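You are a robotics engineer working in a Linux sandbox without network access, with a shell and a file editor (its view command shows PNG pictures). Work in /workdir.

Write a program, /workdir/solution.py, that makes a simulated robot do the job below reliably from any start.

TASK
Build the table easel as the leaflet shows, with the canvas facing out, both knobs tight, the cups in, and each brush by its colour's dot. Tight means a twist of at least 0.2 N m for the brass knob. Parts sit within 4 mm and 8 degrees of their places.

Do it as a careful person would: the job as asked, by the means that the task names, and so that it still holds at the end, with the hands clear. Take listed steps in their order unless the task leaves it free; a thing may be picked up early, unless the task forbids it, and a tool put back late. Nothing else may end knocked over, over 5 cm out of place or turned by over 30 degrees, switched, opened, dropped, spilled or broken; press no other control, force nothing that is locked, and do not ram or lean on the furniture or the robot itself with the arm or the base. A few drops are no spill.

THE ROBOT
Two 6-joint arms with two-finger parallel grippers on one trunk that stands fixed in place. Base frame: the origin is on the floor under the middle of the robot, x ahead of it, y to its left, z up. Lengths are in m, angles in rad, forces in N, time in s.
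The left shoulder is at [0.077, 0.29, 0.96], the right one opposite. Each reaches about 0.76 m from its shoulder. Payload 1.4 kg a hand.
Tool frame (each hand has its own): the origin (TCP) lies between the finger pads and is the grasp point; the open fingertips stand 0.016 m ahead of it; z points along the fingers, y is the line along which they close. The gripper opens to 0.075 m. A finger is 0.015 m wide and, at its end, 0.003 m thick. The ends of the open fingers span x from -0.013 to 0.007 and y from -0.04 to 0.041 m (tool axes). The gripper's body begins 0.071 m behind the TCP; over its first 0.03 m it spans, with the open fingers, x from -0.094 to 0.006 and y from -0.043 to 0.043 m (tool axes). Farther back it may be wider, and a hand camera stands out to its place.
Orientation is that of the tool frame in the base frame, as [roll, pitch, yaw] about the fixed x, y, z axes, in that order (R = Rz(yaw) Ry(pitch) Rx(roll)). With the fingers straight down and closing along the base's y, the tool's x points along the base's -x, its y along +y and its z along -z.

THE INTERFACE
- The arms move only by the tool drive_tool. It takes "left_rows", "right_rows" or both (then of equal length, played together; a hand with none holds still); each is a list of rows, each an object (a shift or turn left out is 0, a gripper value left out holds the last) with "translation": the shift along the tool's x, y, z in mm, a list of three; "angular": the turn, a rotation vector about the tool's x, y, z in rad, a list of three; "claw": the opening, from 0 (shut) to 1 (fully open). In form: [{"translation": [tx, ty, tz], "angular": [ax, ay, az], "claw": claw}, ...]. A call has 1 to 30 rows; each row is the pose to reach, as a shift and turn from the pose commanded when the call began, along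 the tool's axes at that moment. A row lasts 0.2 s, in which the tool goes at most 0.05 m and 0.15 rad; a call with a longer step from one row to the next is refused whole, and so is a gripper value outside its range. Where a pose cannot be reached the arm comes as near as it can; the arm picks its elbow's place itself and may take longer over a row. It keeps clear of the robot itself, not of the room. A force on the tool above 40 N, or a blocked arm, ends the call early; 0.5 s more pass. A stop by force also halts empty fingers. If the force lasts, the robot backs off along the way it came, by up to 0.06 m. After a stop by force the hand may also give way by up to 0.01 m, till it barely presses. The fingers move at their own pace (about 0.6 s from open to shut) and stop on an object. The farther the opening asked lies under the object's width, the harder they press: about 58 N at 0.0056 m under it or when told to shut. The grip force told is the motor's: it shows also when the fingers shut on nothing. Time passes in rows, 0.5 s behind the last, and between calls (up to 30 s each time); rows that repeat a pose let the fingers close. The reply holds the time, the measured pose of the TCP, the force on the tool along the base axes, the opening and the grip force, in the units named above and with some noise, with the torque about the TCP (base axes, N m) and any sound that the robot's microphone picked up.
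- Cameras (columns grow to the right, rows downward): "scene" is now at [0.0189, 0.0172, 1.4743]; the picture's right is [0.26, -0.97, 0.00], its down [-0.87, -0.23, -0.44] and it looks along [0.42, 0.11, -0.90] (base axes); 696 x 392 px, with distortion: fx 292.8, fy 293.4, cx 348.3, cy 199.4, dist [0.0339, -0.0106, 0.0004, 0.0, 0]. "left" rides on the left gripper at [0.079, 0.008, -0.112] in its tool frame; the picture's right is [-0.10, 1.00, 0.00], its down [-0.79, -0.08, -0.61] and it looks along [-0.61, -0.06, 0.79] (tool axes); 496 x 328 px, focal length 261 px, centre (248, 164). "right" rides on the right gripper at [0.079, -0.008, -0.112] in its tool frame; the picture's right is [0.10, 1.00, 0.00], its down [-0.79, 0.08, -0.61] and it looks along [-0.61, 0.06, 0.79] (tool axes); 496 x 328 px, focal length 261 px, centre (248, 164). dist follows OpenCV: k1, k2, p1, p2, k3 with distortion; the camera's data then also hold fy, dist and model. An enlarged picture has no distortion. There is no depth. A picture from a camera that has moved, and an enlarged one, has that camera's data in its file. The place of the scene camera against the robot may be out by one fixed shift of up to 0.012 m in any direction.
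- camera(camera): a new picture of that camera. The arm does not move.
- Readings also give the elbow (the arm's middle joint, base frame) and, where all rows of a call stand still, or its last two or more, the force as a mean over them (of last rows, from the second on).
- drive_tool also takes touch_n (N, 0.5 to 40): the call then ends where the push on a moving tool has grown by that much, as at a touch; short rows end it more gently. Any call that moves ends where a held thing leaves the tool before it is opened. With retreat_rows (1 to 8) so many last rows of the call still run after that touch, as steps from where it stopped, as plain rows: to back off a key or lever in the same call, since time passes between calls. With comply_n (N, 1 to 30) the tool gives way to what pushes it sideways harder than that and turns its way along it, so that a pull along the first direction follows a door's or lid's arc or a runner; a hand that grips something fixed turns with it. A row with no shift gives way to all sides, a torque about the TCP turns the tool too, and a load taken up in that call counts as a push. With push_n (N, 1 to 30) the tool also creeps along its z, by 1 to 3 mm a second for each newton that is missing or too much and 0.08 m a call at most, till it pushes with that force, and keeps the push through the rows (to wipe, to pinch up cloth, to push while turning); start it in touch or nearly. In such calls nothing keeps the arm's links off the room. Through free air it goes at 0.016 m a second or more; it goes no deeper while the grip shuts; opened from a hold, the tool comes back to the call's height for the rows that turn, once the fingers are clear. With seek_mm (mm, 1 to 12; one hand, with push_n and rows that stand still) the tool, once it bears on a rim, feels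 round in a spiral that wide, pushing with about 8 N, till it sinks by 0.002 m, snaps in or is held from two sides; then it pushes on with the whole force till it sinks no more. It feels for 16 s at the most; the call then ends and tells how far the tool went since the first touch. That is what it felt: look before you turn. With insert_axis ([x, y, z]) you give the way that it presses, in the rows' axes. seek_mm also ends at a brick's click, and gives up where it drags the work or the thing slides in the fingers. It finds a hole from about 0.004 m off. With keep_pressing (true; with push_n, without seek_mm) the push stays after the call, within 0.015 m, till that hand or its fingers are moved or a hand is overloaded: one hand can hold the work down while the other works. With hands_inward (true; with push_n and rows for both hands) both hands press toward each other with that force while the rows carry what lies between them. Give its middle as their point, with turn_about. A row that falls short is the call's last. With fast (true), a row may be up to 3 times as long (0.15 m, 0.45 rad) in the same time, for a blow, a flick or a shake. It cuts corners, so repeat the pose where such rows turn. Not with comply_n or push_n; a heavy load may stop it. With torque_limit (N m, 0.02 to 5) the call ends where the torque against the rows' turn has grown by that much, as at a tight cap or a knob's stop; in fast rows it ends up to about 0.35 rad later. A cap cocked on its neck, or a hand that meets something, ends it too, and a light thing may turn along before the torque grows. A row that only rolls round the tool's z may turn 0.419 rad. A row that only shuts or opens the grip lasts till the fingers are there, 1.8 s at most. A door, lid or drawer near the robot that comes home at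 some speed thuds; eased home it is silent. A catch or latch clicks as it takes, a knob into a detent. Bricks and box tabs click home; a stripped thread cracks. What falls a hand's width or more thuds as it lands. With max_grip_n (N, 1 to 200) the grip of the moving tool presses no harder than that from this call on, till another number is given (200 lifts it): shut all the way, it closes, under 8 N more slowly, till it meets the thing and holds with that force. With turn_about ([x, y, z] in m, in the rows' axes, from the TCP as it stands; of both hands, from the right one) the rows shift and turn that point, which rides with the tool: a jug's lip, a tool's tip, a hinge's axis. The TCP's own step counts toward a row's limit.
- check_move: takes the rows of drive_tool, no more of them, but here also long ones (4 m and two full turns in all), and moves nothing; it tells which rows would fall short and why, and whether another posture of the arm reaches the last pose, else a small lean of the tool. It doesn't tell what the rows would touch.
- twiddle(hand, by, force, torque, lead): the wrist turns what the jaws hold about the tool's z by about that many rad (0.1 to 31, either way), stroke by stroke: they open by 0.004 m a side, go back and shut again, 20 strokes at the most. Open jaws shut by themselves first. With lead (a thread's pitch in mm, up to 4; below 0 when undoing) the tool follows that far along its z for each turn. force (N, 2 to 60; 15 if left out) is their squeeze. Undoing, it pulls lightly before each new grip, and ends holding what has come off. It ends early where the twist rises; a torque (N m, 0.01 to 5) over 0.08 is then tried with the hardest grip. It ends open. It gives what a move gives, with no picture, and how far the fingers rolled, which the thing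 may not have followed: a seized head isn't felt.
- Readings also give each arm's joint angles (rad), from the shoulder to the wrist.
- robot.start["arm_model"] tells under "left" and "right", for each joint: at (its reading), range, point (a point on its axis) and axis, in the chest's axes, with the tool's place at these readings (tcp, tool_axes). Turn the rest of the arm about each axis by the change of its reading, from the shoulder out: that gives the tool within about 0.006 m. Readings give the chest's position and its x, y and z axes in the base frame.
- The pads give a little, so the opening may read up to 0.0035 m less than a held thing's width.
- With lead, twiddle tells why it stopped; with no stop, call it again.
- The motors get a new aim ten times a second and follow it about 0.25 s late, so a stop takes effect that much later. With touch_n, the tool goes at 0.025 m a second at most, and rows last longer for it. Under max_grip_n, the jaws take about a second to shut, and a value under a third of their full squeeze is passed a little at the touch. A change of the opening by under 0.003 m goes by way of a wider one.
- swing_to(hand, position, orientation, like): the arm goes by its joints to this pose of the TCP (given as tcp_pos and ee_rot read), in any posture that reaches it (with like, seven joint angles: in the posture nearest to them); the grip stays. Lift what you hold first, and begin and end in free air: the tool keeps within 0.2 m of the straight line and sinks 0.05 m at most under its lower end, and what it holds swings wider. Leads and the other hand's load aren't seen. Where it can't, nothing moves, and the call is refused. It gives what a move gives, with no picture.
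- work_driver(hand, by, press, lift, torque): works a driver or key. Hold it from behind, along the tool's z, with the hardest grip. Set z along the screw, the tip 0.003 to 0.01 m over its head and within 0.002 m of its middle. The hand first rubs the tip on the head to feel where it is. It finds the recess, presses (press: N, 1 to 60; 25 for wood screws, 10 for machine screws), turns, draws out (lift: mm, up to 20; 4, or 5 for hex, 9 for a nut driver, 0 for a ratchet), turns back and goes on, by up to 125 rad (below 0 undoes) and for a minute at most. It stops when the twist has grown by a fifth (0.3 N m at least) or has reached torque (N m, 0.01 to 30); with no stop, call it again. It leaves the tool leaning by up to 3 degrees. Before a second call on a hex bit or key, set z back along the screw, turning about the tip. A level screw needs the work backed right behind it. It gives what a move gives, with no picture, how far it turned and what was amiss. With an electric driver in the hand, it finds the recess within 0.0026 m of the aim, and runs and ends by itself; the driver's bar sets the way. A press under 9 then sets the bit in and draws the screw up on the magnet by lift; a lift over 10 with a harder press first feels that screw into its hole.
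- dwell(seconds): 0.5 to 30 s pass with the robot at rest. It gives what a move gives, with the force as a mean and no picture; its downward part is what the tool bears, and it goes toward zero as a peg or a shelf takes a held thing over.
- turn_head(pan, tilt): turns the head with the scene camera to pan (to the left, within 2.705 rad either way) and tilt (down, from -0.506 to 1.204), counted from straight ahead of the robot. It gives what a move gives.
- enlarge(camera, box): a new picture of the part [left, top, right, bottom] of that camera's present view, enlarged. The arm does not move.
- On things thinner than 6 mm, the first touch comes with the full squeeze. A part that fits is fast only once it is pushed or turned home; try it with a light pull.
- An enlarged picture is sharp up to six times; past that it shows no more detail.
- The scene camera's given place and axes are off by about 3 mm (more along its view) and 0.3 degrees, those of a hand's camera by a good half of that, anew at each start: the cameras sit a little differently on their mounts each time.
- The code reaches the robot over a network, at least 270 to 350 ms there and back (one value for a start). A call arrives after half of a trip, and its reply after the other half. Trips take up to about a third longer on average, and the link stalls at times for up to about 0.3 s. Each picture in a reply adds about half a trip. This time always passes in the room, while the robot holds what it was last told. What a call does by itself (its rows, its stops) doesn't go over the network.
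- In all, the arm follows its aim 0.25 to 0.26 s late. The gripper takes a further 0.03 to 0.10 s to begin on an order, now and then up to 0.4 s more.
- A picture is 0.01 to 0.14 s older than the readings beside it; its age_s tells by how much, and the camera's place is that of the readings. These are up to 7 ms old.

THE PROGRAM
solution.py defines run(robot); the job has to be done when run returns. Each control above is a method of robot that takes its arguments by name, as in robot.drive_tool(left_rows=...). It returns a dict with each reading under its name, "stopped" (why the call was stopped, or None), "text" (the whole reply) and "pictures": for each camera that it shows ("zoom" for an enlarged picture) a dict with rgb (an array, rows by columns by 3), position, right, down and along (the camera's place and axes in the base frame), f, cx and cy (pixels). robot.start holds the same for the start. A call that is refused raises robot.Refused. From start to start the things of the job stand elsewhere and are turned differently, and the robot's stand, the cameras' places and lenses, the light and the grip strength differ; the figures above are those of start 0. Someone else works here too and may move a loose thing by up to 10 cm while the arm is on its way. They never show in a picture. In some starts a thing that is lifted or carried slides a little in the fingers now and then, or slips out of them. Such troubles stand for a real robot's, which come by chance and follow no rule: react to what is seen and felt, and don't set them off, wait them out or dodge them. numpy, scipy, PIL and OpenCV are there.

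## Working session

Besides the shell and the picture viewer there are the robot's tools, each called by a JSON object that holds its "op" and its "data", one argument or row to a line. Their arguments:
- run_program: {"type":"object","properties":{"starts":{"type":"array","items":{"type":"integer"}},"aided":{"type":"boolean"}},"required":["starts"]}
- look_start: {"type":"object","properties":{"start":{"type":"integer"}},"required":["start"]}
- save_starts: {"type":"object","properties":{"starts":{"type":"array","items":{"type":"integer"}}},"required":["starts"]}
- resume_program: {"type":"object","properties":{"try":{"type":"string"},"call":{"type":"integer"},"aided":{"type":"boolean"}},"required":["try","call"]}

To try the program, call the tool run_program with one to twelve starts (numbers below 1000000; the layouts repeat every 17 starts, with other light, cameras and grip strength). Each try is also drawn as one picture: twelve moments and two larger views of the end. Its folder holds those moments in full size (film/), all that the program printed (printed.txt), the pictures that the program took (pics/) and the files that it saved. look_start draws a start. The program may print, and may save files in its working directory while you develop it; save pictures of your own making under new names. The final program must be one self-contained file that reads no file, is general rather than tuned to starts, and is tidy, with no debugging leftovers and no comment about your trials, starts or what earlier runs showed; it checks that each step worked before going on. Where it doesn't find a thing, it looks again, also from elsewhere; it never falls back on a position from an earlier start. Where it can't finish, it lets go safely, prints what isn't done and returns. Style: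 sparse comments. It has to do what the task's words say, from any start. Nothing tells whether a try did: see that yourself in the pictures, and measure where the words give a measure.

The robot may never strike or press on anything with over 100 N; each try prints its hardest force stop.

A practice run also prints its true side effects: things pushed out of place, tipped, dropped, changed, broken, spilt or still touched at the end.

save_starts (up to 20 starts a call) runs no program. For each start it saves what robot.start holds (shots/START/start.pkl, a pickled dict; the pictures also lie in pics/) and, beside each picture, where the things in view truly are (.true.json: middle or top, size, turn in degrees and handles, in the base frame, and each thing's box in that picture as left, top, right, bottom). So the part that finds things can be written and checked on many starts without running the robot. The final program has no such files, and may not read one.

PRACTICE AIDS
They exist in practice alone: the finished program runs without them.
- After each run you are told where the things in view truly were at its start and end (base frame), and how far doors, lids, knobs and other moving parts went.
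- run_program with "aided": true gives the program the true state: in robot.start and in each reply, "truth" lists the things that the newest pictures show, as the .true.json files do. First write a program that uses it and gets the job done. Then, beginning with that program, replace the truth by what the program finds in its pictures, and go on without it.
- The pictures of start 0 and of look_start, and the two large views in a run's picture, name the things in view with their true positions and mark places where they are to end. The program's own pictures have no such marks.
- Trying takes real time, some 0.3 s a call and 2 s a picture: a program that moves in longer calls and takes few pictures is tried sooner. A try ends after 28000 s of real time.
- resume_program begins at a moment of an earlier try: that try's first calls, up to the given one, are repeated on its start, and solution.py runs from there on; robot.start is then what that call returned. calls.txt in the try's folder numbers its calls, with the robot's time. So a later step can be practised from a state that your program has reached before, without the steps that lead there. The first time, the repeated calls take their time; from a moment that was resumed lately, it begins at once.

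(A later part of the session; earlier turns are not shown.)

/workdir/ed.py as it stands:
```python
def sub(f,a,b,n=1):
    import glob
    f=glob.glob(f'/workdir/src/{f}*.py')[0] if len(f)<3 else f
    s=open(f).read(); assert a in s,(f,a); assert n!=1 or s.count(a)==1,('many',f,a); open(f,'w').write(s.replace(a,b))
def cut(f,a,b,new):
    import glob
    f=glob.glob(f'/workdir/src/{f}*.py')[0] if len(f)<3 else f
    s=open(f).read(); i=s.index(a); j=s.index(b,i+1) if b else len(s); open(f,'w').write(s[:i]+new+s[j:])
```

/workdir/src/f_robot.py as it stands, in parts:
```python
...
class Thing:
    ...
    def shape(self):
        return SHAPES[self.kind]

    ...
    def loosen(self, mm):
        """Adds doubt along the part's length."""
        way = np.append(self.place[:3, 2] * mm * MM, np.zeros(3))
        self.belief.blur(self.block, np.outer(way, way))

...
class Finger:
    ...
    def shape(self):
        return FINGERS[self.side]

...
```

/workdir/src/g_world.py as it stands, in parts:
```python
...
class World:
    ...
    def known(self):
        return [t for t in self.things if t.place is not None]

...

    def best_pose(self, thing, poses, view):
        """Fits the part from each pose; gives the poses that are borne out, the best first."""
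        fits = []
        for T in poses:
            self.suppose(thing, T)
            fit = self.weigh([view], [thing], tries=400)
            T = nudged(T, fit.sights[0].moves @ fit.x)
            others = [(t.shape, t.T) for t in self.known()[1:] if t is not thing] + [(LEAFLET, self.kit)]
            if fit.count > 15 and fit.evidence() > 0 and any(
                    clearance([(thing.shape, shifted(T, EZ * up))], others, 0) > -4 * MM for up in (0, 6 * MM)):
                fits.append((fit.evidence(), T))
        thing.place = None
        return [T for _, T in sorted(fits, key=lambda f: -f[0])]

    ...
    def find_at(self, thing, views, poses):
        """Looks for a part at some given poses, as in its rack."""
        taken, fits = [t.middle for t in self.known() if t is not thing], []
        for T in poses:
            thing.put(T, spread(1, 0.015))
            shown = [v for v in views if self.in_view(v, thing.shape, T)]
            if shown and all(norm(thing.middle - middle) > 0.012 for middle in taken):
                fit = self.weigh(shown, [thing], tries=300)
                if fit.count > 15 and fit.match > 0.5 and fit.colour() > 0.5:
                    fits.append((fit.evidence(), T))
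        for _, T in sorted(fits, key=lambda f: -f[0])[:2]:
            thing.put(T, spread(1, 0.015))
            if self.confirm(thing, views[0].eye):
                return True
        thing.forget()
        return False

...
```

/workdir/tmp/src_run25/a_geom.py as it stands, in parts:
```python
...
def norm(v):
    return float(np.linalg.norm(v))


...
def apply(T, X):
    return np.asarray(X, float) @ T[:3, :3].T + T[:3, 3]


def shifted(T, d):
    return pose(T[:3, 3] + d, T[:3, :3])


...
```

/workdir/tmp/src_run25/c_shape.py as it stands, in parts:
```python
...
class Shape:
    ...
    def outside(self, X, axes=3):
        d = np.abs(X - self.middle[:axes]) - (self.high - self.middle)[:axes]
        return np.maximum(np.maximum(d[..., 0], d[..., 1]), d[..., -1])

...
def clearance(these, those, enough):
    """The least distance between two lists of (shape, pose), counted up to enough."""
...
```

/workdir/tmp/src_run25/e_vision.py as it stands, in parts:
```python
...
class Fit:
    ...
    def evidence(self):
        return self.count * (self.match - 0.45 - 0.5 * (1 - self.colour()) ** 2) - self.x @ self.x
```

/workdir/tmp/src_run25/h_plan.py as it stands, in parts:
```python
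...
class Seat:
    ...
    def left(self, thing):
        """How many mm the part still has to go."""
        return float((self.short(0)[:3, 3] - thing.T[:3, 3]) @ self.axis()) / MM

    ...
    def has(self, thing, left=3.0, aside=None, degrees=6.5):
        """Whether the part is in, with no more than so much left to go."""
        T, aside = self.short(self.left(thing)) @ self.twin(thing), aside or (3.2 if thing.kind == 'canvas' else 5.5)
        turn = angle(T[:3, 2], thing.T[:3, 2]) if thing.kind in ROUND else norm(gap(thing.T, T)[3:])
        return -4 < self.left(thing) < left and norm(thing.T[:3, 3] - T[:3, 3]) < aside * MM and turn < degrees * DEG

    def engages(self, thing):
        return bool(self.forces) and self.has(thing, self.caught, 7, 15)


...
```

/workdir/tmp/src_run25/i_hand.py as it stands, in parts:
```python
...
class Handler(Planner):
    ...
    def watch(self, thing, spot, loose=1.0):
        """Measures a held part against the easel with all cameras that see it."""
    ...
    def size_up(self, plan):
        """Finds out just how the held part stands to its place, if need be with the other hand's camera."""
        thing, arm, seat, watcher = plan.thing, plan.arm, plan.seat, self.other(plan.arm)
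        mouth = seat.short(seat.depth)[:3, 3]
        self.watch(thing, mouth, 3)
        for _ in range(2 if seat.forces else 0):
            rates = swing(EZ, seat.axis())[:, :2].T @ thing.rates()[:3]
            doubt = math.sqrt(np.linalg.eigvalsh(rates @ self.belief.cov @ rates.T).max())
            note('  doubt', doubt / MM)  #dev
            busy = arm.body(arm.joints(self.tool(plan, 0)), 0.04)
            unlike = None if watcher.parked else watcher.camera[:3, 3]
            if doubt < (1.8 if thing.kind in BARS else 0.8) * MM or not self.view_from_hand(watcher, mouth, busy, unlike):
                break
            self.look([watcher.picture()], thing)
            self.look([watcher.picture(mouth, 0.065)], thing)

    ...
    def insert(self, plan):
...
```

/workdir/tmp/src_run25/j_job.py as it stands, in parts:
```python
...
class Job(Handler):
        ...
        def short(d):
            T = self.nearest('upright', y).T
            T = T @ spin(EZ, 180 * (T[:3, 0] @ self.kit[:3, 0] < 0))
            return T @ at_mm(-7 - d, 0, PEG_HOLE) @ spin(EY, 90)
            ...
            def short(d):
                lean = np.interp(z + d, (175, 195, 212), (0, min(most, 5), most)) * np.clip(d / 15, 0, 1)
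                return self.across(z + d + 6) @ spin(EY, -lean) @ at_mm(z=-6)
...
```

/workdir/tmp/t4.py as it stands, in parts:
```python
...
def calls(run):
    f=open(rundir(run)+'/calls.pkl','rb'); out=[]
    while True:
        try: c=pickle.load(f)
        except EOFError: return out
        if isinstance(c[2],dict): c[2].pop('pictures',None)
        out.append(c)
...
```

```bash
cd /workdir; cat src/e_vision.py; cat stub.py; cat harness.py; cat src/devlog.py
```

```text
from d_models import *  #dev


# ---------------------------------------------------------------- pictures and edge fitting

GAMMA = 2.0
LINEAR = (255 * (np.arange(256) / 255) ** GAMMA).astype(np.float32)
MIX = np.array([[0.3, 0.5, 0.2], [0.8, -0.8, 0], [0.25, 0.25, -0.5]], np.float32)


PAINTS = {  # hue, saturation and value, once the mat has been balanced to MAT_COLOUR
    'pink': ((312, 359), (0.22, 1), (50, 999)), 'teal': ((166, 196), (0.35, 1), (30, 999)),
    'walnut': ((0, 48), (0.17, 0.62), (15, 128)), 'white': ((0, 360), (0, 0.14), (105, 999)),
    'brass': ((35, 68), (0.55, 1), (35, 200)), 'wood': ((24, 44), (0.26, 0.63), (55, 999)),
    'red': ((-14, 17), (0.5, 1), (50, 999)), 'yellow': ((46, 66), (0.55, 1), (85, 999)),
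    'green': ((75, 128), (0.4, 1), (40, 999)), 'blue': ((198, 240), (0.35, 1), (45, 999))}
MAT_COLOUR = np.array([105, 130, 115])


class View:
    """A picture without distortion. It is placed where its eye is now believed to be."""

    def __init__(self, picture, eye):
        self.eye, self.rgb = eye, np.ascontiguousarray(picture['rgb'], np.uint8)
        self.f, self.c = picture['f'], np.array([picture['cx'], picture['cy']]) - 0.5
        if picture.get('dist') is not None:
            K = np.array([[self.f, 0, self.c[0]], [0, picture.get('fy', self.f), self.c[1]], [0, 0, 1]])
            square = np.array([[self.f, 0, self.c[0]], [0, self.f, self.c[1]], [0, 0, 1]])
            self.rgb = cv2.undistort(self.rgb, K, np.array(picture['dist'], float), None, square)
        u, _, vt = np.linalg.svd(np.array([picture['right'], picture['down'], picture['along']], float).T)
        self.told = pose(picture['position'], u @ vt)
        self.size = np.array(self.rgb.shape[1::-1])
        self._tones = self._distances = self._hsv = None

    @property
    def T(self):
        return self.eye.camera

    def project(self, X, T=None):
        P = apply(inv(self.T if T is None else T), X)
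        return P[..., :2] / np.maximum(P[..., 2:], 1e-3) * self.f + self.c

    def inside(self, uv, margin=3):
        return ((uv > margin) & (uv < self.size - 1 - margin)).all(-1)

    def ray(self, uv):
        uv = (np.asarray(uv, float) - self.c) / self.f
        return unit(np.concatenate([uv, np.ones_like(uv[..., :1])], -1) @ self.T[:3, :3].T)

    def on_level(self, uv, z):
        ray = self.ray(uv)
        return self.T[:3, 3] + ray * (z - self.T[2, 3]) / np.minimum(ray[..., 2:], -1e-3)

    def painted(self, paint):
        """Where the picture may show a paint. What is cut off at full brightness may truly be redder, or white."""
        if self._hsv is None:
            smooth = cv2.GaussianBlur(self.rgb.astype(np.float32), (0, 0), 0.8)
            cut = (smooth[..., :1] > 246) & (np.minimum(smooth[..., 1:2], smooth[..., 2:]) < 222)
            guesses = [smooth * (1 + cut * EX * more) * self.eye.gains for more in (0, 0.12, 0.25)]
            guesses.append(np.minimum(guesses[0], 255 * self.eye.gains.min()))
            self._hsv = np.stack([cv2.split(cv2.cvtColor(np.float32(rgb), cv2.COLOR_RGB2HSV)) for rgb in guesses], 1)
        (h0, h1), (s0, s1), (v0, v1) = PAINTS[paint]
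        h, s, v = self._hsv
        shaded = self.eye.name != 'scene'  # a hand shades what its camera sees
        return (((h - h0 + 6 * shaded) % 360 <= h1 - h0 + 12 * shaded) & (s >= s0 - 0.05 * shaded) & (s <= s1 + 0.05 * shaded)
                & (v >= v0 * (0.45 if shaded else 1)) & (v <= v1)).any(0)

    def pixels(self, uv):
        u, v = np.moveaxis(np.clip(uv + 0.5, 0, self.size - 1).astype(np.int32), -1, 0)
        return v, u

    def tones(self):
        """Brightness and two colour differences, in linear light."""
        if self._tones is None:
            self._tones = cv2.transform(cv2.GaussianBlur(LINEAR[self.rgb], (0, 0), 0.7), MIX)
        return self._tones

    def distances(self):
        """For eight directions, each pixel's distance from the nearest edge that runs that way."""
        if self._distances is None:
            tones = cv2.transform(cv2.GaussianBlur(self.rgb.astype(np.float32), (0, 0), 1.0), MIX)
            gx, gy = cv2.Sobel(tones, -1, 1, 0), cv2.Sobel(tones, -1, 0, 1)
            best = (gx * gx + gy * gy).argmax(2)[..., None]
            scale = 1000 / (tones[..., 0] + 50)
            gx, gy = (np.take_along_axis(g, best, 2)[..., 0] * scale for g in (gx, gy))
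            edge = cv2.Canny(gx.astype(np.int16), gy.astype(np.int16), 130, 220, L2gradient=True) > 0
            way = np.arctan2(gy, gx) / math.pi * 8
            maps = [edge & (np.abs((way - k + 4) % 8 - 4) < 0.95) for k in range(8)]
            self._distances = np.stack([cv2.distanceTransform((~m).astype(np.uint8), cv2.DIST_L2, 3) for m in maps])
            self._distances[:, [0, -1], :] = self._distances[:, :, [0, -1]] = 99
            np.minimum(self._distances, 99, out=self._distances)
        return self._distances

    def crossings(self, uv, normal, reach):
        """Along each normal: the offsets of the edges met and their strengths (0 to 1)."""
        d = np.arange(-reach - 2, reach + 3, dtype=np.float32)
        line = 0
        for t in (-1.5, 0, 1.5):
            p = uv + t * normal[:, ::-1] * [1, -1]
            xy = (p[:, None] + d[None, :, None] * normal[:, None]).astype(np.float32)
            line = line + cv2.remap(self.tones(), xy, None, cv2.INTER_LINEAR, borderMode=cv2.BORDER_REPLICATE) / 3
        g = np.linalg.norm(line[:, 2:] - line[:, :-2], axis=2)
        a, b, c = g[:, :-2], g[:, 1:-1], g[:, 2:]
        peak = (b > a) & (b >= c)
        offset = d[2:-2] + np.where(peak, (c - a) / np.maximum(2 * (2 * b - a - c), 1e-6), 0)
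        level = (np.maximum(line[:, 2:-2, 0], 0.5) / 255) ** (1 / GAMMA)
        contrast = (b / (GAMMA * level ** (GAMMA - 1) * (255 * level + 50) * 0.07)) ** 3
        return offset, peak * contrast / (1 + contrast)


def unhidden(eye, X, blockers):
    keep = np.ones(len(X), bool)
    for shape, T, grow in blockers:
        if keep.any():
            back = inv(T)
            keep[keep] = ~shape.hides(apply(back, eye), apply(back, X[keep]), grow)
    return keep


def in_the_way(eye, middle, radius, blockers):
    """Those blockers that may stand between the eye and a ball."""
    if not blockers:
        return []
    offsets = np.array([apply(T, s.middle) for s, T, _ in blockers]) - eye
    ray = middle - eye
    along = np.clip(offsets @ ray / (ray @ ray), 0, 1)
    apart = np.linalg.norm(offsets - along[:, None] * ray, axis=1) - along * radius
    return [b for b, d in zip(blockers, apart) if d < b[0].radius + 0.015]


def way_of(normal):
    return np.round(np.arctan2(normal[:, 1], normal[:, 0]) / math.pi * 8).astype(int) % 8


class Sight:
    """A shape in a view. The unknowns x (unit normal beforehand) nudge it by moves @ x, the camera by sways @ x.
    Riders are blockers that are given in the camera's frame."""

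    def __init__(self, view, shape, T, moves, sways, blockers=(), riders=(), thing=None):
        self.view, self.shape, self.T, self.moves, self.sways = view, shape, T, moves, sways
        self.blockers = in_the_way(view.T[:3, 3], apply(T, shape.middle), shape.radius, blockers)
        self.riders, self.thing = riders, thing

    def shown(self, X, C):
        keep = self.view.inside(self.view.project(X, C)) & ((X - C[:3, 3]) @ C[:3, 2] > 0.03)
        keep[keep] = unhidden(C[:3, 3], X[keep], [(s, C @ T, grow) for s, T, grow in self.riders] + self.blockers)
        return keep

    def colours(self, x):
        """For each painted spot in sight, whether the picture has its colour."""
        C, T = nudged(self.view.T, self.sways @ x), nudged(self.T, self.moves @ x)
        eye = apply(inv(T), C[:3, 3])
        X, normal = self.shape.spots[:, :3], self.shape.spots[:, 3:]
        keep = ((unit(eye - X) * normal).sum(1) > 0.4) & ~self.shape.hides(eye, X, -0.3 * MM)
        keep &= self.shown(apply(T, X), C)
        X, paints = apply(T, X[keep]), self.shape.paints[keep]
        hits = [self.view.painted(p)[self.view.pixels(self.view.project(X[paints == p], C))] for p in set(paints)]
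        return np.concatenate(hits + [[]])

    def prepare(self, x, step):
        view = self.view
        C, T = nudged(view.T, self.sways @ x), nudged(self.T, self.moves @ x)
        eye = C[:3, 3]
        X, tangent, index = self.shape.sample(apply(inv(T), eye), step / view.f)
        X, tangent = apply(T, X), tangent @ T[:3, :3].T
        keep = self.shown(X, C)
        self.X, tangent, self.index = X[keep], tangent[keep] @ C[:3, :3], index[keep]
        P = (self.X - eye) @ C[:3, :3]
        flat = P[:, :2] / P[:, 2:]
        self.uv = flat * view.f + view.c
        self.normal = unit(tangent[:, :2] - flat * tangent[:, 2:])[:, ::-1] * [1, -1]
        faces = self.shape.edges[self.index]
        outward = unit(faces[:, 6:9] + faces[:, 9:12]) @ T[:3, :3].T * np.hypot(0.15 * MM, 0.3 * P[:, 2:] / view.f)
        rates, self.swell = [], 0
        for k in (0, 1):
            g = (C[:3, k] - flat[:, k:k + 1] * C[:3, 2]) * view.f / P[:, 2:]
            self.swell = self.swell + (g * outward).sum(1) * self.normal[:, k]
            rates.append(np.hstack([g, np.cross(self.X - T[:3, 3], g)]) @ self.moves
                         - np.hstack([g, np.cross(self.X - eye, g)]) @ self.sways)
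        self.rates = np.stack(rates, 1)
        self.J = (self.rates * self.normal[:, :, None]).sum(1)
        sight = apply(inv(T), eye) - faces[:, :3]
        bevel = (np.minimum((faces[:, 6:9] * sight).sum(1), (faces[:, 9:12] * sight).sum(1)) > 0) & (faces[:, 13] >= 0)
        shared = np.bincount(self.index)[self.index] * np.where(bevel, 0.8, 0.03)
        self.trust, self.due = 1 / (0.8 + len(P) / 150 + shared), np.where(bevel, self.shape.crisp, 1)


def search(sights, x, rng, tries=1500):
    """Coarse search for the unknowns, by annealed sampling on the edge maps. Gives distinct candidates."""
    for s in sights:
        s.prepare(x, 5)
    total = sum(len(s.uv) for s in sights)
    if total < 6:
        return [x]
    stride = total // 260 + 1
    parts = []
    for s in sights:
        if len(s.uv):
            way = way_of(s.normal[::stride])
            parts.append((s.view, s.uv[::stride].astype(np.float32), s.rates[::stride].astype(np.float32), way))
    count = sum(len(p[1]) for p in parts)
    J = np.vstack([s.J for s in sights])
    gains, basis = np.linalg.eigh(J.T @ J / len(J))
    gains = np.sqrt(np.maximum(gains, 1e-9))

    def score(xs, width):
        hits = 0
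        for view, uv, rates, way in parts:
            d = (xs - x).T.astype(np.float32)
            u = np.clip(uv[:, :1] + rates[:, 0] @ d + 0.5, 0, view.size[0] - 1).astype(np.int32)
            v = np.clip(uv[:, 1:] + rates[:, 1] @ d + 0.5, 0, view.size[1] - 1).astype(np.int32)
            hits = hits + (1 / (1 + (view.distances()[way[:, None], v, u] / width) ** 2)).sum(0)
        return hits / count - 0.004 * (xs * xs).sum(1)

    width = float(np.clip(gains.max() / 4, 2, 9))
    xs = x + (rng.normal(size=(tries, len(x))) * np.where(gains > width / 2, 1.3, 0.3)) @ basis.T
    xs[0] = x
    while True:
        xs = xs[np.argsort(-score(xs, width))[:300]]
        seen = (xs @ basis) * gains
        chosen, free = [], np.ones(len(xs), bool)
        while free.any() and len(chosen) < 12:
            chosen.append(int(free.argmax()))
            free &= np.linalg.norm(seen - seen[chosen[-1]], axis=1) > max(width * 0.7, 2)
        xs = xs[chosen]
        if width < 1.6:
            return list(xs[:3])
        steps = rng.normal(size=(len(xs), 50, len(x))) * np.minimum(0.35 * width / gains, 0.6)
        steps[:, 0] = 0
        xs = (xs[:, None] + steps @ basis.T).reshape(-1, len(x))
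        width *= 0.75


def refine(sights, x, widths=(3.0, 1.5, 0.9), step=4):
    """Robust least squares on the edges near the outline. Gives x, its covariance and a score.
    In each sight the shape may look a little swollen or shrunk."""
    n, score = len(x), 0.0
    x = np.append(x, np.zeros(len(sights)))
    H = np.eye(len(x))
    for width in widths:
        found = []
        for s, own in zip(sights, np.eye(len(sights))):
            s.prepare(x[:n], step)
            s.match = np.zeros(len(s.uv))
            if len(s.uv):
                found.append((s, np.hstack([s.J, np.outer(s.swell, own)]),
                              *s.view.crossings(s.uv, s.normal, int(2.5 * width + 2))))
        if not found:
            break
        J, offset, strength = (np.vstack([f[k] for f in found]) for k in (1, 2, 3))
        trust = np.concatenate([s.trust for s, *_ in found])
        start = x * (np.arange(len(x)) < n)
        for w in (width, width, 0.8 * width, 0.7 * width):
            miss = offset - (J @ (x - start))[:, None]
            like = strength * np.exp(-0.5 * (miss / w) ** 2)
            share = like / (like.sum(1, keepdims=True) + 0.15)
            H = np.eye(len(x)) + (J.T * (share.sum(1) * trust)) @ J
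            x = x + np.linalg.solve(H, J.T @ ((share * miss).sum(1) * trust) - x)
        match = (np.minimum(2 * strength, 1) * np.exp(-0.5 * (offset - (J @ (x - start))[:, None]) ** 2)).max(1)
        score = match.mean() - 0.004 * x @ x
        for s, b in zip(sights, x[n:]):  #dev
            s.b = b  #dev
        for s, *_ in found:
            s.match, match = match[:len(s.J)], match[len(s.J):]
    return x[:n], np.linalg.inv(H)[:n, :n], score


class Fit:
    """The unknowns that best explain some sights; match is the share of the outline that lies on edges."""

    def __init__(self, sights, tries=1500):
        x = np.zeros(sights[0].moves.shape[1])
        if tries:
            starts = search(sights, x, np.random.default_rng(0), tries)
            x = max((refine(sights, s, (2.5, 1.2), 7) for s in starts), key=lambda r: r[2])[0]
        self.x, self.cov, _ = refine(sights, x, (1.5, 0.9) if tries else (3.0, 1.5, 0.9))
        self.sights = sights
        match = np.concatenate([s.match for s in sights])
        missed = sum((1 - s.match) @ s.due for s in sights)
        self.count, self.match = len(match), match.sum() / max(match.sum() + missed, 1)

    def colour(self):
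        hits = np.concatenate([s.colours(self.x) for s in self.sights])
        return (hits.sum() + 1.5) / (len(hits) + 2)

    def evidence(self):
        return self.count * (self.match - 0.45 - 0.5 * (1 - self.colour()) ** 2) - self.x @ self.x
import sys
a=sys.argv[1:]
open('/workdir/solution.py','w').write(f"import sys; sys.path.insert(0,'/workdir')\nfrom harness import *\ndef run(robot): drive(robot,{','.join(a)})\n")
"""dev harness: logging, recording, truth checks, checkpoints"""
import sys,os; sys.path[:0]=['/workdir','/workdir/src']
os.environ['OMP_NUM_THREADS']='1'; os.environ['OPENBLAS_NUM_THREADS']='1'
from dev import *
import devlog
from j_job import *
cv2.setNumThreads(1)
KIND={'easel upright':'upright','ledge peg':'peg','bottom brace':'brace','canvas ledge':'ledge','canvas clamp':'clamp','top rail':'rail','painted canvas':'canvas','dipping cup':'cup','brass knob':'knob'}
def overlay(w,v,sc=1):
    im=v.rgb.copy() if sc==1 else cv2.resize(v.rgb,None,fx=sc,fy=sc,interpolation=cv2.INTER_CUBIC); z=np.zeros((6,1))
    for o,sh,T in [(t,t.shape,t.T) for t in w.known()+w.arms[0].fingers+w.arms[1].fingers]+[(s,s,w.kit) for s in [MAT]+PROPS+RACKS]:
        if not w.in_view(v,sh,T): continue
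        s=Sight(v,sh,T,z,z,*w.blockers(v.eye,o)); s.prepare(np.zeros(1),4)
        for u,vv in ((s.uv+0.5)*sc-0.5).round().astype(int): im[vv,u]=(0,255,255); im[vv,u+1]=(0,0,255)
    return im
def keep(w,v):
    os.makedirs(OUT[0],exist_ok=True); cv2.imwrite(f'{OUT[0]}/{v.n:04d}{v.eye.name[0]}.png',overlay(w,v)[:,:,::-1],[cv2.IMWRITE_PNG_COMPRESSION,1])
OUT=['ov']
def compare(w,truth,K):
    out=[]
    for t in truth:
        k=KIND.get(t['name'],t['name'].split()[0]); c=np.array(t['centre'])-K
        d=[(norm(apply(inv(w.kit),x.middle)-c),x) for x in w.known() if x.kind==k]
        if not d: out.append(f'{k}:MISSING'); continue
        e,x=min(d,key=lambda a:a[0]); tl=angle(x.T[:3,2],EZ)/DEG; dy=(heading(x.T[:3,1])/DEG-180-t['yaw']+180)%360-180
        if e>0.0015 or abs(tl-t['tilt'])>3 or (k in('clamp','ledge','canvas') and abs(dy)>3): out.append(f"{k}:{devlog.fmt((apply(inv(w.kit),x.middle)-c)*1000)} tilt {tl:.0f}/{t['tilt']} dyaw {dy:.0f}")
    note('TRUTH',len(w.known()),*out)
KITS={(.52,.1):(0,7,11,14),(.42,0):(1,12,16),(.57,0):(2,),(.47,.05):(3,15),(.47,0):(4,5),(.37,.15):(6,),(.42,.05):(8,10),(.47,.15):(9,),(.52,0):(13,)}
def true_kit(w): return np.array([*min(KITS,key=lambda k:norm(w.kit[:2,3]-k)),.749])
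def check_truth(w,x,k):
    K=true_kit(w); m=apply(inv(w.kit),x.middle)
    c=[(norm(np.array(t['centre'])-K-m),t) for n,tr in getattr(w.robot,'truths',[])[-k:] for t in tr if KIND.get(t['name'],t['name'].split()[0])==x.kind]
    if c:
        e,t=min(c,key=lambda a:a[0]); R=w.kit[:3,:3].T@x.T[:3,:3]
        if e<.04: note('     true',(np.array(t['centre'])-K)/MM,'err',(m-t['centre']+K)/MM,f"tilt {angle(R[:,2],EZ)/DEG:.1f}/{t['tilt']}",*([] if x.kind in ROUND else [f"dyaw {(heading(R[:,1])/DEG-t['yaw']+90)%180-90:.1f}"]))
def attach(job,robot):
    job.robot=job.head.robot=robot
    for a in job.arms: a.robot=robot
def setup(robot):
    robot=Rec(robot); devlog.HOOK.update(n=lambda:robot.n,file=open('log.txt','w'),view=keep,check=check_truth); return robot
class Replay:
    Refused=type('Refused',(Exception,),{})
    def __init__(s,run): s.C=load(run); s.start=s.C[0][2]; s.n=s.n0=0
    def __getattr__(s,name):
        def call(**kw):
            s.n+=1; nm,k,r=s.C[s.n-s.n0]; assert nm==name,(s.n,nm,name)
            if isinstance(r,str): raise s.Refused(r)
            return r
        return call
import types,marshal
def make_func(code,module,defaults,cells): return types.FunctionType(marshal.loads(code),vars(sys.modules[module]),None,defaults,tuple(types.CellType(c) for c in cells))
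class Pk(pickle.Pickler):
    def reducer_override(s,f):
        if isinstance(f,types.FunctionType) and '<locals>' in f.__qualname__: return make_func,(marshal.dumps(f.__code__),f.__module__,f.__defaults__,[c.cell_contents for c in f.__closure__ or ()])
        return NotImplemented
def checkpoint(job,robot,k):
    attach(job,None)
    try:
        with open(f'ck{k}.pkl','wb') as f: Pk(f).dump((job,robot.n))
    except Exception as e: note('NO CHECKPOINT',e)
    attach(job,robot)
def restore(run,k,robot):
    job,n=pickle.load(open(rundir(run)+f'/ck{k}.pkl','rb')); attach(job,robot); robot.n=n
    for a in job.arms: a.__dict__.setdefault('trim',np.zeros(3)); a.__dict__.setdefault('held',None)
    return job
def final(job):
    job.keep_up(); r=job.robot.enlarge(camera='scene',box=[int(v) for v in np.clip(np.concatenate([f(job.head.whole.project(apply(job.kit,[(-.12,.15,0),(-.12,-.15,0),(0,.15,.27),(0,-.15,.27)])),axis=0) for f in(np.min,np.max)]),0,[696,392]*2)])
    note('FINAL',*[f"{t['name']}{devlog.fmt((np.array(t['centre'])-true_kit(job))/MM)}{t['tilt']}" for t in r.get('truth') or []])
def inject(job,robot,drops,step):
    """lets the held part fall, to practise the recovery: drops = {step: share of the carry, or 0 for the lift}"""
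    send=Arm.send
    def dropping(arm,aims,jaws=None,**kw):
        who=[f.name for f in __import__('traceback').extract_stack()]; when=drops.get(step[0])
        if arm.held and when is not None and aims and ('lift' in who if when==0 else 'travel' in who and norm(aims[-1][:2,3]-arm.aim[:2,3])>.07):
            del drops[step[0]]; send(arm,aims[:max(1,int(len(aims)*(when or .9)))]); w=arm.width
            send(arm,[arm.aim]*4,w+.008); send(arm,[arm.aim]*2,0); note('INJECTED drop',arm.held.kind,apply(inv(job.kit),arm.held.middle)/MM,'w',arm.width/MM)
            if arm.width>.003: send(arm,[arm.aim]*2,w+.01); send(arm,arm.rows([shifted(arm.aim,EZ*.02-arm.aim[:3,2]*.03)],.02)); send(arm,[arm.aim]*2,0)
            arm.anchor(arm.reading); return 'the held thing left the tool'
        return send(arm,aims,jaws,**kw)
    Arm.send=dropping
def drive(robot,first=0,last=99,src=None,drops={}):
    import traceback
    robot=setup(robot); t0=time.time()
    try:
        if src: job=restore(src,first,robot)
        else:
            job=Job(robot); job.survey()
            tr=robot.start.get('truth') or []; b=[t for t in tr if t['name']=='bottom brace']
            if b: b=b[0]['centre']; compare(job,tr,np.array([b[0]+.03,b[1]-.19,.749]))
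        step=[0]; inject(job,robot,dict(drops.get(int(os.getcwd().split('start')[-1].split('_')[0]),{})),step)
        for k,(name,action) in list(enumerate(job.steps()))[first:last+2]:
            step[0]=k
            checkpoint(job,robot,k); note('STEP',k,name,'real',round(time.time()-t0),'cpu',round(time.process_time()))
            if k<=last and not job.carry_out(name,action): 
                note('GAVE UP',name)
                if k<10: break
        if last==99: job.withdraw(); final(job)
    except Exception: note('CRASH',traceback.format_exc(-3))
import numpy as np
HOOK={'n':lambda:0,'view':None}
def fmt(a):
    if isinstance(a,np.ndarray): return '['+' '.join(f'{v:.1f}' for v in a.ravel())+']'
    if isinstance(a,(float,np.floating)): return f'{a:.2f}'
    return str(a)
def note(*a): print(f"#{HOOK['n']()}",*map(fmt,a),file=HOOK.get('file'),flush=True)
def keep_view(world,view):
    if HOOK['view']: HOOK['view'](world,view)
def check(world,thing,k):
    if thing and HOOK.get('check'): HOOK['check'](world,thing,k)
```

```bash
cd /workdir; ls runs | tail -30; head -5 runs/029_start12*/calls.txt; cat > tmp/steptimes.py <<'E'
import glob,re
out=[]
for d in sorted(glob.glob('/workdir/runs/0[12]*')):
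    try:
        T={}
        for l in open(d+'/calls.txt'):
            m=re.match(r'\s*(\d+)\D+?([\d.]+) s',l)
            if m: T[int(m[1])]=float(m[2])
        S=[(int(l.split()[0][1:]),l.split()[2:4]) for l in open(d+'/log.txt') if ' STEP ' in l]
    except Exception as e: continue
    for (a,n),(b,_) in zip(S,S[1:]):
        if a in T and b in T: out.append((round(T[b]-T[a]),d.split('/')[-1],n))
for o in sorted(out,reverse=True)[:25]: print(o)
E
python tmp/steptimes.py; grep -n "PLAN\|SETBACK" runs/029_start12*/log.txt | head -40
```

```text
017_start2
017_start5
017_start9
018_start1
019_start1
019_start9
020_start18
020_start19
020_start22
020_start23
021_start18
021_start19
021_start22
021_start23
022_start20
022_start24
022_start30
022_start39
023_start21
023_start25
023_start27
023_start33
024_start28
024_start29
024_start42
024_start44
029_start12
029_start14
029_start15
029_start8
1 2.2 s swing_to
2 4.2 s swing_to
3 5.9 s turn_head
4 7.3 s dwell
5 7.6 s camera
(2999, '029_start12', ['2', 'right'])
(483, '029_start12', ['1', 'left'])
(412, '024_start28', ['12', 'right'])
(383, '017_start2', ['16', 'red'])
(382, '017_start2', ['11', 'left'])
(372, '023_start25', ['3', 'brace'])
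(347, '029_start14', ['13', 'right'])
(314, '017_start2', ['13', 'right'])
(312, '017_start9', ['4', 'left'])
(307, '022_start20', ['13', 'right'])
(306, '029_start8', ['13', 'right'])
(306, '023_start21', ['13', 'right'])
(303, '021_start18', ['11', 'left'])
(302, '022_start24', ['13', 'right'])
(300, '023_start21', ['11', 'left'])
(298, '023_start33', ['13', 'right'])
(297, '024_start42', ['1', 'left'])
(296, '022_start20', ['11', 'left'])
(295, '022_start39', ['13', 'right'])
(293, '022_start39', ['11', 'left'])
(291, '023_start33', ['11', 'left'])
(289, '022_start30', ['11', 'left'])
(288, '021_start19', ['11', 'left'])
(286, '029_start14', ['11', 'left'])
(284, '029_start15', ['11', 'left'])
51:#46 PLAN right 1.26 [-1.7 0.0 131.0] z [8.7 0.1 -5.0] jaws 36.00 seat 0.00 0
120:#88 PLAN left 1.26 [-1.7 0.0 131.0] z [8.7 0.1 -5.0] jaws 36.00 seat 0.00 0
207:#150 SETBACK left upright it did not stay
242:#226 PLAN right 1.31 [-1.7 0.0 131.0] z [8.7 0.1 -5.0] jaws 36.00 seat 0.00 0
406:#427 PLAN right 1.46 [-1.0 0.0 181.7] z [5.0 0.0 -8.7] jaws 36.00 seat 0.00 0
412:#431 SETBACK right upright it does not lie as it did
470:#542 PLAN left 5.29 [-11.5 0.0 110.0] z [0.0 0.0 -10.0] jaws 30.00 seat 0.11 STAGE
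475:#549 SETBACK right upright the grasp missed
531:#620 PLAN left 5.68 [11.5 0.0 180.0] z [0.0 0.0 -10.0] jaws 30.00 seat 0.11 STAGE
540:#627 SETBACK right upright it does not lie as it did
587:#686 PLAN left 6.04 [11.5 0.0 150.0] z [0.0 0.0 -10.0] jaws 26.00 seat 0.11 STAGE
605:#704 SETBACK right upright the grasp missed
693:#905 PLAN left 7.34 [11.5 0.0 165.0] z [0.0 0.0 -10.0] jaws 26.00 seat 0.11 STAGE
711:#923 SETBACK right upright the grasp missed
817:#1144 PLAN left 7.87 [10.8 0.0 113.9] z [0.0 -3.4 -9.4] jaws 26.00 seat 0.11 STAGE
835:#1162 SETBACK right upright the grasp missed
890:#1293 PLAN right 3.86 [-10.0 0.0 185.8] z [8.7 0.1 -5.0] jaws 36.00 seat 0.00 0
899:#1300 SETBACK right upright it does not lie as it did
905:#1301 SETBACK right upright no grasp serves
995:#1493 PLAN left 8.39 [10.8 0.0 146.1] z [-0.0 3.4 -9.4] jaws 26.00 seat 0.11 STAGE
1013:#1511 SETBACK right upright the grasp missed
1048:#1587 PLAN left 6.03 [-11.5 0.0 130.0] z [10.0 0.1 -0.0] jaws 26.00 seat 0.00 0
1066:#1605 SETBACK right upright the grasp missed
1108:#1701 PLAN right 1.91 [-0.0 -1.5 151.3] z [-0.1 7.7 -6.4] jaws 30.00 seat 0.00 0
1159:#1734 PLAN left 3.49 [-2.6 31.8 18.3] z [2.1 -1.7 -9.6] jaws 49.56 seat 0.00 0
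1254:#1802 SETBACK brace it does not go in
1259:#1803 PLAN right 3.65 [-2.5 40.0 17.6] z [-2.1 -0.0 -9.8] jaws 49.56 seat 0.00 0
1261:#1808 SETBACK brace no free way for the right arm
1268:#1809 PLAN left 4.14 [0.0 95.8 18.9] z [0.1 -7.1 -7.1] jaws 47.80 seat 0.00 0
1340:#1856 SETBACK brace it does not go in
1346:#1857 PLAN right 3.76 [-2.5 40.0 17.6] z [-2.1 -0.0 -9.8] jaws 49.56 seat 0.00 0
1384:#1890 SETBACK brace stopped in row 5 (right hand): the force on the tool passed its limit at 40 N (the readings are from after the stop); the commanded pose is now the measured one
1410:#1919 PLAN left 4.94 [0.0 95.8 18.9] z [0.1 -7.1 -7.1] jaws 47.80 seat 0.00 0
1493:#1968 SETBACK brace it does not go in
1500:#1969 PLAN right 4.93 [-2.7 22.8 18.5] z [-2.1 2.5 -9.4] jaws 49.56 seat 0.00 0
1577:#2020 SETBACK brace it does not go in
1612:#2058 PLAN left 5.32 [0.0 94.9 19.5] z [0.1 -6.4 -7.7] jaws 47.80 seat 0.00 0
1683:#2102 SETBACK brace it does not go in
1689:#2103 PLAN left 4.95 [-0.0 96.7 18.3] z [0.1 -7.7 -6.4] jaws 47.80 seat 0.00 0
1764:#2151 SETBACK brace it does not go in
```

```bash
cd /workdir; ls runs/029_start12 | head -40; sed -n 400,480p runs/029_start12/log.txt | cut -c1-170; cat runs/029_start12/printed.txt | tail -30 | cut -c1-200
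```

```text
calls.pkl
calls.txt
ck0.pkl
ck1.pkl
ck2.pkl
ck3.pkl
film
film.png
log.txt
ov
pics
printed.txt
solution.py
#414 follow FAILED upright r268:0.29/0.4 s144:0.58/-0.1 col 0.89 x2 2.10 [0.0 0.0 0.0 0.0 0.0 0.0]
#414 follow FAILED upright r252:0.25/-0.3 s133:0.45/-1.5 col 0.98 x2 10.87 [0.0 0.0 0.0 0.0 0.0 0.0]
#420   orient left 972 0.89 8.36 [-1.2 -0.6 -0.7 -2.8 5.5 3.1]
#426   orient right 455 0.89 2.49 [0.4 -0.1 0.5 -0.9 -0.3 4.6]
#426 follow UNSURE knob r34:0.53/1.1 col 0.97 x2 0.33 [0.0 0.0 0.0 0.0 0.0 0.0]
#427   follow upright r104:0.56/-0.4 col 0.95 x2 0.51 [-0.1 2.7 -1.3 18.6 -1.0 6.2]
#427 PLAN right 1.46 [-1.0 0.0 181.7] z [5.0 0.0 -8.7] jaws 36.00 seat 0.00 0
#427   route 3
#430   orient right 707 0.74 7.89 [-0.1 0.7 -0.6 11.7 8.5 -2.2]
#430 follow FAILED upright r102:0.35/0.5 col 0.25 x2 1.72 [0.0 0.0 0.0 0.0 0.0 0.0]
#431 follow FAILED upright r114:0.31/-0.4 s110:0.16/0.0 col 0.21 x2 13.09 [0.0 0.0 0.0 0.0 0.0 0.0]
#431 follow FAILED upright s160:0.07/0.0 col 0.55 x2 0.23 [0.0 0.0 0.0 0.0 0.0 0.0]
#431 SETBACK right upright it does not lie as it did
#432   orient scene 706 0.95 0.16 [0.1 0.1 0.0 -0.0 -0.1 -0.0]
#432   follow base s376:0.95/-0.5 col 0.98 x2 0.12 [0.1 -0.1 0.0 0.0 0.0 -0.1]
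#432   orient scene 2116 0.90 0.83 [-0.0 -0.0 0.0 -0.0 0.0 0.1]
#437   orient scene 1254 0.91 0.82 [0.0 0.0 0.0 -0.0 0.0 -0.1]
#438   orient scene 1341 0.92 0.78 [0.0 -0.0 -0.0 -0.0 0.1 -0.0]
#439   orient scene 2238 0.91 0.78 [0.0 -0.0 -0.0 0.0 0.1 -0.0]
#440   follow upright s340:0.56/0.1 col 0.95 x2 1.04 [0.1 3.0 -0.3 -2.7 -3.2 -0.2]
#444   orient right 297 0.92 9.06 [0.7 -0.8 0.3 -3.9 -2.0 3.4]
#446 follow FAILED upright r173:0.49/0.4 s342:0.47/-0.1 col 0.94 x2 4.71 [0.0 0.0 0.0 0.0 0.0 0.0]
#446 follow FAILED upright r163:0.19/0.0 s341:0.55/0.1 col 0.93 x2 2.54 [0.0 0.0 0.0 0.0 0.0 0.0]
#451   follow upright s328:0.56/0.0 col 0.95 x2 1.50 [0.1 -3.2 -0.3 -14.4 -5.6 -2.7]
#455   orient right 305 0.90 0.57 [0.4 0.0 0.1 0.2 -1.5 1.4]
#457 follow FAILED upright r170:0.38/-0.6 s327:0.51/-0.3 col 0.89 x2 4.45 [0.0 0.0 0.0 0.0 0.0 0.0]
#457 follow FAILED upright r163:0.13/0.1 s328:0.56/-0.0 col 0.88 x2 0.33 [0.0 0.0 0.0 0.0 0.0 0.0]
#462   follow upright s119:0.74/-0.5 col 0.93 x2 0.78 [0.1 -0.0 -0.2 -1.6 -30.4 -1.5]
#465   orient none left 13 0.88
#467 follow FAILED upright l263:0.32/-0.9 s129:0.62/0.5 col 0.90 x2 0.73 [0.0 0.0 0.0 0.0 0.0 0.0]
#467 follow FAILED upright l266:0.30/-1.1 s125:0.64/-0.1 col 0.90 x2 1.44 [0.0 0.0 0.0 0.0 0.0 0.0]
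#471   follow upright s343:0.57/0.0 col 0.95 x2 0.70 [0.0 -2.4 -0.1 -2.9 -7.6 -0.7]
#475   orient left 339 0.95 5.15 [-0.6 0.0 -0.4 1.1 3.8 -4.5]
#477 follow FAILED upright l252:0.38/0.1 s343:0.58/0.0 col 0.98 x2 0.09 [0.0 0.0 0.0 0.0 0.0 0.0]
#477 follow FAILED upright l250:0.38/0.1 s343:0.57/0.1 col 0.98 x2 0.50 [0.0 0.0 0.0 0.0 0.0 0.0]
#482   follow upright s340:0.57/0.2 col 0.95 x2 0.35 [-0.5 0.4 2.6 -17.8 -6.4 -3.5]
#486   orient right 462 0.93 1.60 [0.3 -0.2 0.0 -1.2 -0.9 0.3]
#488 follow FAILED upright r226:0.19/-0.1 s249:0.41/-0.2 col 0.98 x2 0.45 [0.0 0.0 0.0 0.0 0.0 0.0]
#488 follow FAILED upright r227:0.10/0.0 s340:0.55/0.1 col 0.97 x2 3.11 [0.0 0.0 0.0 0.0 0.0 0.0]
#493   follow upright s336:0.57/0.1 col 0.95 x2 0.88 [-0.7 1.8 3.3 -24.0 -2.9 -4.9]
#497   orient right 291 0.94 0.90 [-0.4 0.0 0.1 -0.1 1.6 -0.1]
#499 follow FAILED upright r164:0.14/-0.1 s337:0.58/0.2 col 0.98 x2 0.97 [0.0 0.0 0.0 0.0 0.0 0.0]
#499 follow FAILED upright r160:0.15/-0.1 s341:0.56/0.1 col 0.93 x2 0.09 [0.0 0.0 0.0 0.0 0.0 0.0]
#506   orient right 870 0.90 2.58 [-0.0 0.3 -0.1 2.5 0.4 1.5]
#512   orient left 834 0.91 5.96 [0.9 -0.2 0.6 -1.7 -6.0 1.4]
#513 follow UNSURE upright l50:0.55/-0.2 col 0.58 x2 6.93 [0.0 0.0 0.0 0.0 0.0 0.0]
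#514 follow FAILED upright l65:0.37/-0.6 col 0.58 x2 6.05 [0.0 0.0 0.0 0.0 0.0 0.0]
#521   orient right 941 0.89 0.94 [0.2 -0.2 0.1 -0.9 -0.9 0.0]
#522   follow upright r154:0.58/0.8 col 0.96 x2 2.07 [3.7 -2.4 -5.4 -42.1 7.5 -30.5]
#525   orient right 582 0.87 4.57 [0.7 0.7 0.3 4.0 -2.7 -3.2]
#527 follow FAILED upright r181:0.61/0.0 s138:0.52/0.4 col 0.91 x2 10.63 [0.0 0.0 0.0 0.0 0.0 0.0]
#527 follow FAILED upright r269:0.35/1.3 s220:0.29/-1.4 col 0.79 x2 24.64 [0.0 0.0 0.0 0.0 0.0 0.0]
#533   orient left 971 0.89 2.55 [-0.4 0.1 -0.4 -0.8 0.3 2.7]
#534   follow upright l177:0.41/-0.1 col 0.71 x2 0.68 [-2.0 -1.3 -2.1 6.5 -12.2 7.9]
#537   orient left 355 0.88 7.69 [0.9 0.1 -0.3 -3.3 -3.0 6.7]
#539   follow upright l129:0.78/0.9 s97:0.43/-0.2 col 0.88 x2 8.42 [13.1 -1.0 4.4 641.7 43.9 -10.0]
#539 RECONSIDERED upright 0.59
#542   detour 0 [0, np.int64(14)] [5.3 3.4] 112
#542   detour 1 [0, np.int64(4)] [5.3 3.5] 139
#542   detour 2 [0, np.int64(12)] [5.3 3.5] 161
#542   detour 3 [0, np.int64(17)] [5.3 3.5] 179
#542   detour 4 [0, np.int64(29)] [5.3 3.5] 195
#542   detour 5 [0, np.int64(6)] [5.3 3.5] 210
#542   detour 6 [0, np.int64(7)] [5.5 3.6] 234
#542   detour 7 [0, np.int64(24)] [5.4 3.5] 253
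#542   detour 8 [0, np.int64(5)] [5.6 3.7] 277
#542   detour 9 [0, np.int64(31)] [5.6 3.7] 301
#542   detour 10 [0, np.int64(23)] [5.6 3.7] 326
#542   detour 11 [0, np.int64(28)] [5.6 3.7] 351
#542   detour 12 [0, np.int64(11)] [6.1 3.8] 382
#542 PLAN left 5.29 [-11.5 0.0 110.0] z [0.0 0.0 -10.0] jaws 30.00 seat 0.11 STAGE
#545   orient left 362 0.85 6.57 [-0.1 -1.1 1.0 2.4 0.9 -2.5]
#545   follow upright l110:0.73/2.2 col 0.94 x2 2.23 [-0.4 -0.2 1.4 -4.8 -3.7 1.1]
#546    reach [-0.3 0.1 0.2]
#547 gripped 0.00 20.00 37.80 [-0.3 0.1 0.8]
#549 SETBACK right upright the grasp missed
#550   orient scene 675 0.94 0.80 [0.1 0.4 0.0 0.1 -0.0 -0.1]
#550   follow base s377:0.95/-0.5 col 0.98 x2 0.06 [0.1 -0.1 0.0 0.0 0.0 -0.1]
#550   orient scene 1976 0.87 0.89 [0.0 -0.0 0.0 0.0 0.0 0.0]
#550 doubt rail 64 0.05
#550 follow FAILED rail s68:0.31/0.7 col 0.14 x2 3.09 [0.0 0.0 0.0 0.0 0.0 0.0]
left upright: it did not stay
right upright: it does not lie as it did
right upright: the grasp missed
right upright: it does not lie as it did
right upright: the grasp missed
right upright: the grasp missed
right upright: the grasp missed
right upright: it does not lie as it did
right upright: no grasp serves
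right upright: the grasp missed
right upright: the grasp missed
brace: it does not go in
brace: no free way for the right arm
brace: it does not go in
brace: stopped in row 5 (right hand): the force on the tool passed its limit at 40 N (the readings are from after the stop); the commanded pose is now the measured one
brace: it does not go in
brace: it does not go in
brace: it does not go in
brace: it does not go in
brace: it does not go in
brace: it does not go in
brace: the right arm did not get there
brace: the right arm did not get there
```

```bash
cd /workdir; cat tmp/show.py; cat mont.py; cat tmp/L.sh
```

```text
from harness import *
C=load(sys.argv[1]); ims=[]
for k in map(int,sys.argv[3:]):
    p=list(C[k][2]['pictures'].values())[0]['rgb']; im=np.zeros((392,696,3),np.uint8); im[:p.shape[0],:p.shape[1]]=p; cv2.putText(im,str(k),(4,16),0,.6,(255,0,0),2); ims.append(im)
    print(k,[ (t['centre'],t['tilt'],t['yaw']) for t in C[k][2].get('truth') or [] if 'upright' in t['name']])
c=int(sys.argv[2]); ims+=[0*ims[0]]*(-len(ims)%c)
cv2.imwrite('tmp/m.png',np.vstack([np.hstack(ims[i:i+c]) for i in range(0,len(ims),c)])[:,:,::-1])
import sys
from PIL import Image, ImageDraw
out=sys.argv[1]; cols=int(sys.argv[2]); sc=float(sys.argv[3]); fs=sys.argv[4:]
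ims=[Image.open(f).convert('RGB') for f in fs]
ims=[i.resize((int(i.width*sc),int(i.height*sc)),Image.LANCZOS) if sc!=1 else i for i in ims]
w=max(i.width for i in ims); h=max(i.height for i in ims)
W=Image.new('RGB',(w*cols,h*((len(ims)+cols-1)//cols)))
for k,i in enumerate(ims):
    ImageDraw.Draw(i).text((2,2),fs[k].split('/')[-1],fill=(255,0,0))
    W.paste(i,(w*(k%cols),h*(k//cols)))
W.save(out)
L () 
{ 
    awk -v a=$2 -v b=$3 '{n=substr($1,2)+0; if(n>=a&&n<=b) print}' runs/$1/log.txt | cut -c1-${4:-150}
}
```

```bash
cd /workdir; cat > tmp/e30.py <<'E'
import sys; sys.path.insert(0,'/workdir')
from ed import *
sub('i',"""        mouth = seat.short(seat.depth)[:3, 3]
        self.watch(thing, mouth, 3)""","""        mouth = seat.short(seat.depth)[:3, 3]
        thing.loosen(5 if thing.kind in RODS else 0)
        self.watch(thing, mouth, 3)""")
sub('h',"(3.2 if thing.kind == 'canvas' else 5.5)","(3.2 if thing.kind == 'canvas' else 9)")
sub('h',"return -4 < self.left(thing) < left","return -12 < self.left(thing) < left")
sub('h',"self.has(thing, self.caught, 7, 15)","self.has(thing, self.caught, 7 if thing.kind == 'canvas' else 10, 15)")
sub('g',"""            if fit.count > 15 and fit.evidence() > 0 and any(
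                    clearance([(thing.shape, shifted(T, EZ * up))], others, 0) > -4 * MM for up in (0, 6 * MM)):
""","""            if fit.count > 15 and fit.evidence() > 0 and self.vacant(thing, T) and any(
                    clearance([(thing.shape, shifted(T, EZ * up))], others, 0) > -4 * MM for up in (0, 6 * MM)):
""")
sub('g',"""    def best_pose(self""","""    def vacant(self, thing, T):
        \"\"\"Whether a pose is on the table and is not that of another part.\"\"\"
        middle = apply(T, thing.shape.middle)
        return TABLE.outside(apply(inv(self.kit), middle)[:2], 2) < -0.015 and all(
            norm(t.middle - middle) > 0.012 for t in self.known() if t is not thing)

    def best_pose(self""")
sub('g',"""        taken, fits = [t.middle for t in self.known() if t is not thing], []
""","""        fits = []
""")
sub('g',"if shown and all(norm(thing.middle - middle) > 0.012 for middle in taken):","if shown and self.vacant(thing, T):")
E
python tmp/e30.py; grep -n "has(\|engages(" src/*.py | cut -c1-190
```

```text
src/h_plan.py:88:    def has(self, thing, left=3.0, aside=None, degrees=6.5):
src/h_plan.py:94:    def engages(self, thing):
src/h_plan.py:95:        return bool(self.forces) and self.has(thing, self.caught, 7 if thing.kind == 'canvas' else 10, 15)
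src/i_hand.py:31:        self.approach(thing, arm, G, *plan.approach, thing.fitted or plan.seat.engages(thing))
src/i_hand.py:138:            entered = seat.engages(thing)
src/i_hand.py:155:            if seat.has(thing, seat.stop + 1.5 + 0.7 * max(pushes, 1), 7, 10):
src/i_hand.py:183:            if plan.seat.engages(thing):
src/i_hand.py:191:            if arm.held and arm.width > 3 * MM and not plan.seat.engages(thing):
src/j_job.py:188:        if not any(seats[0].has(thing) for thing in loose()):
src/j_job.py:189:            begun = [t for t in loose() if seats[0].engages(t)]
src/j_job.py:197:            if seats[0].has(thing):
src/j_job.py:207:        if self.follow(thing, [view]) is not False and seat.has(thing, 4, 4, 8):
src/j_job.py:210:        return self.confirm(thing, self.head) is not False and seat.has(thing, 4, 6, 8)
```

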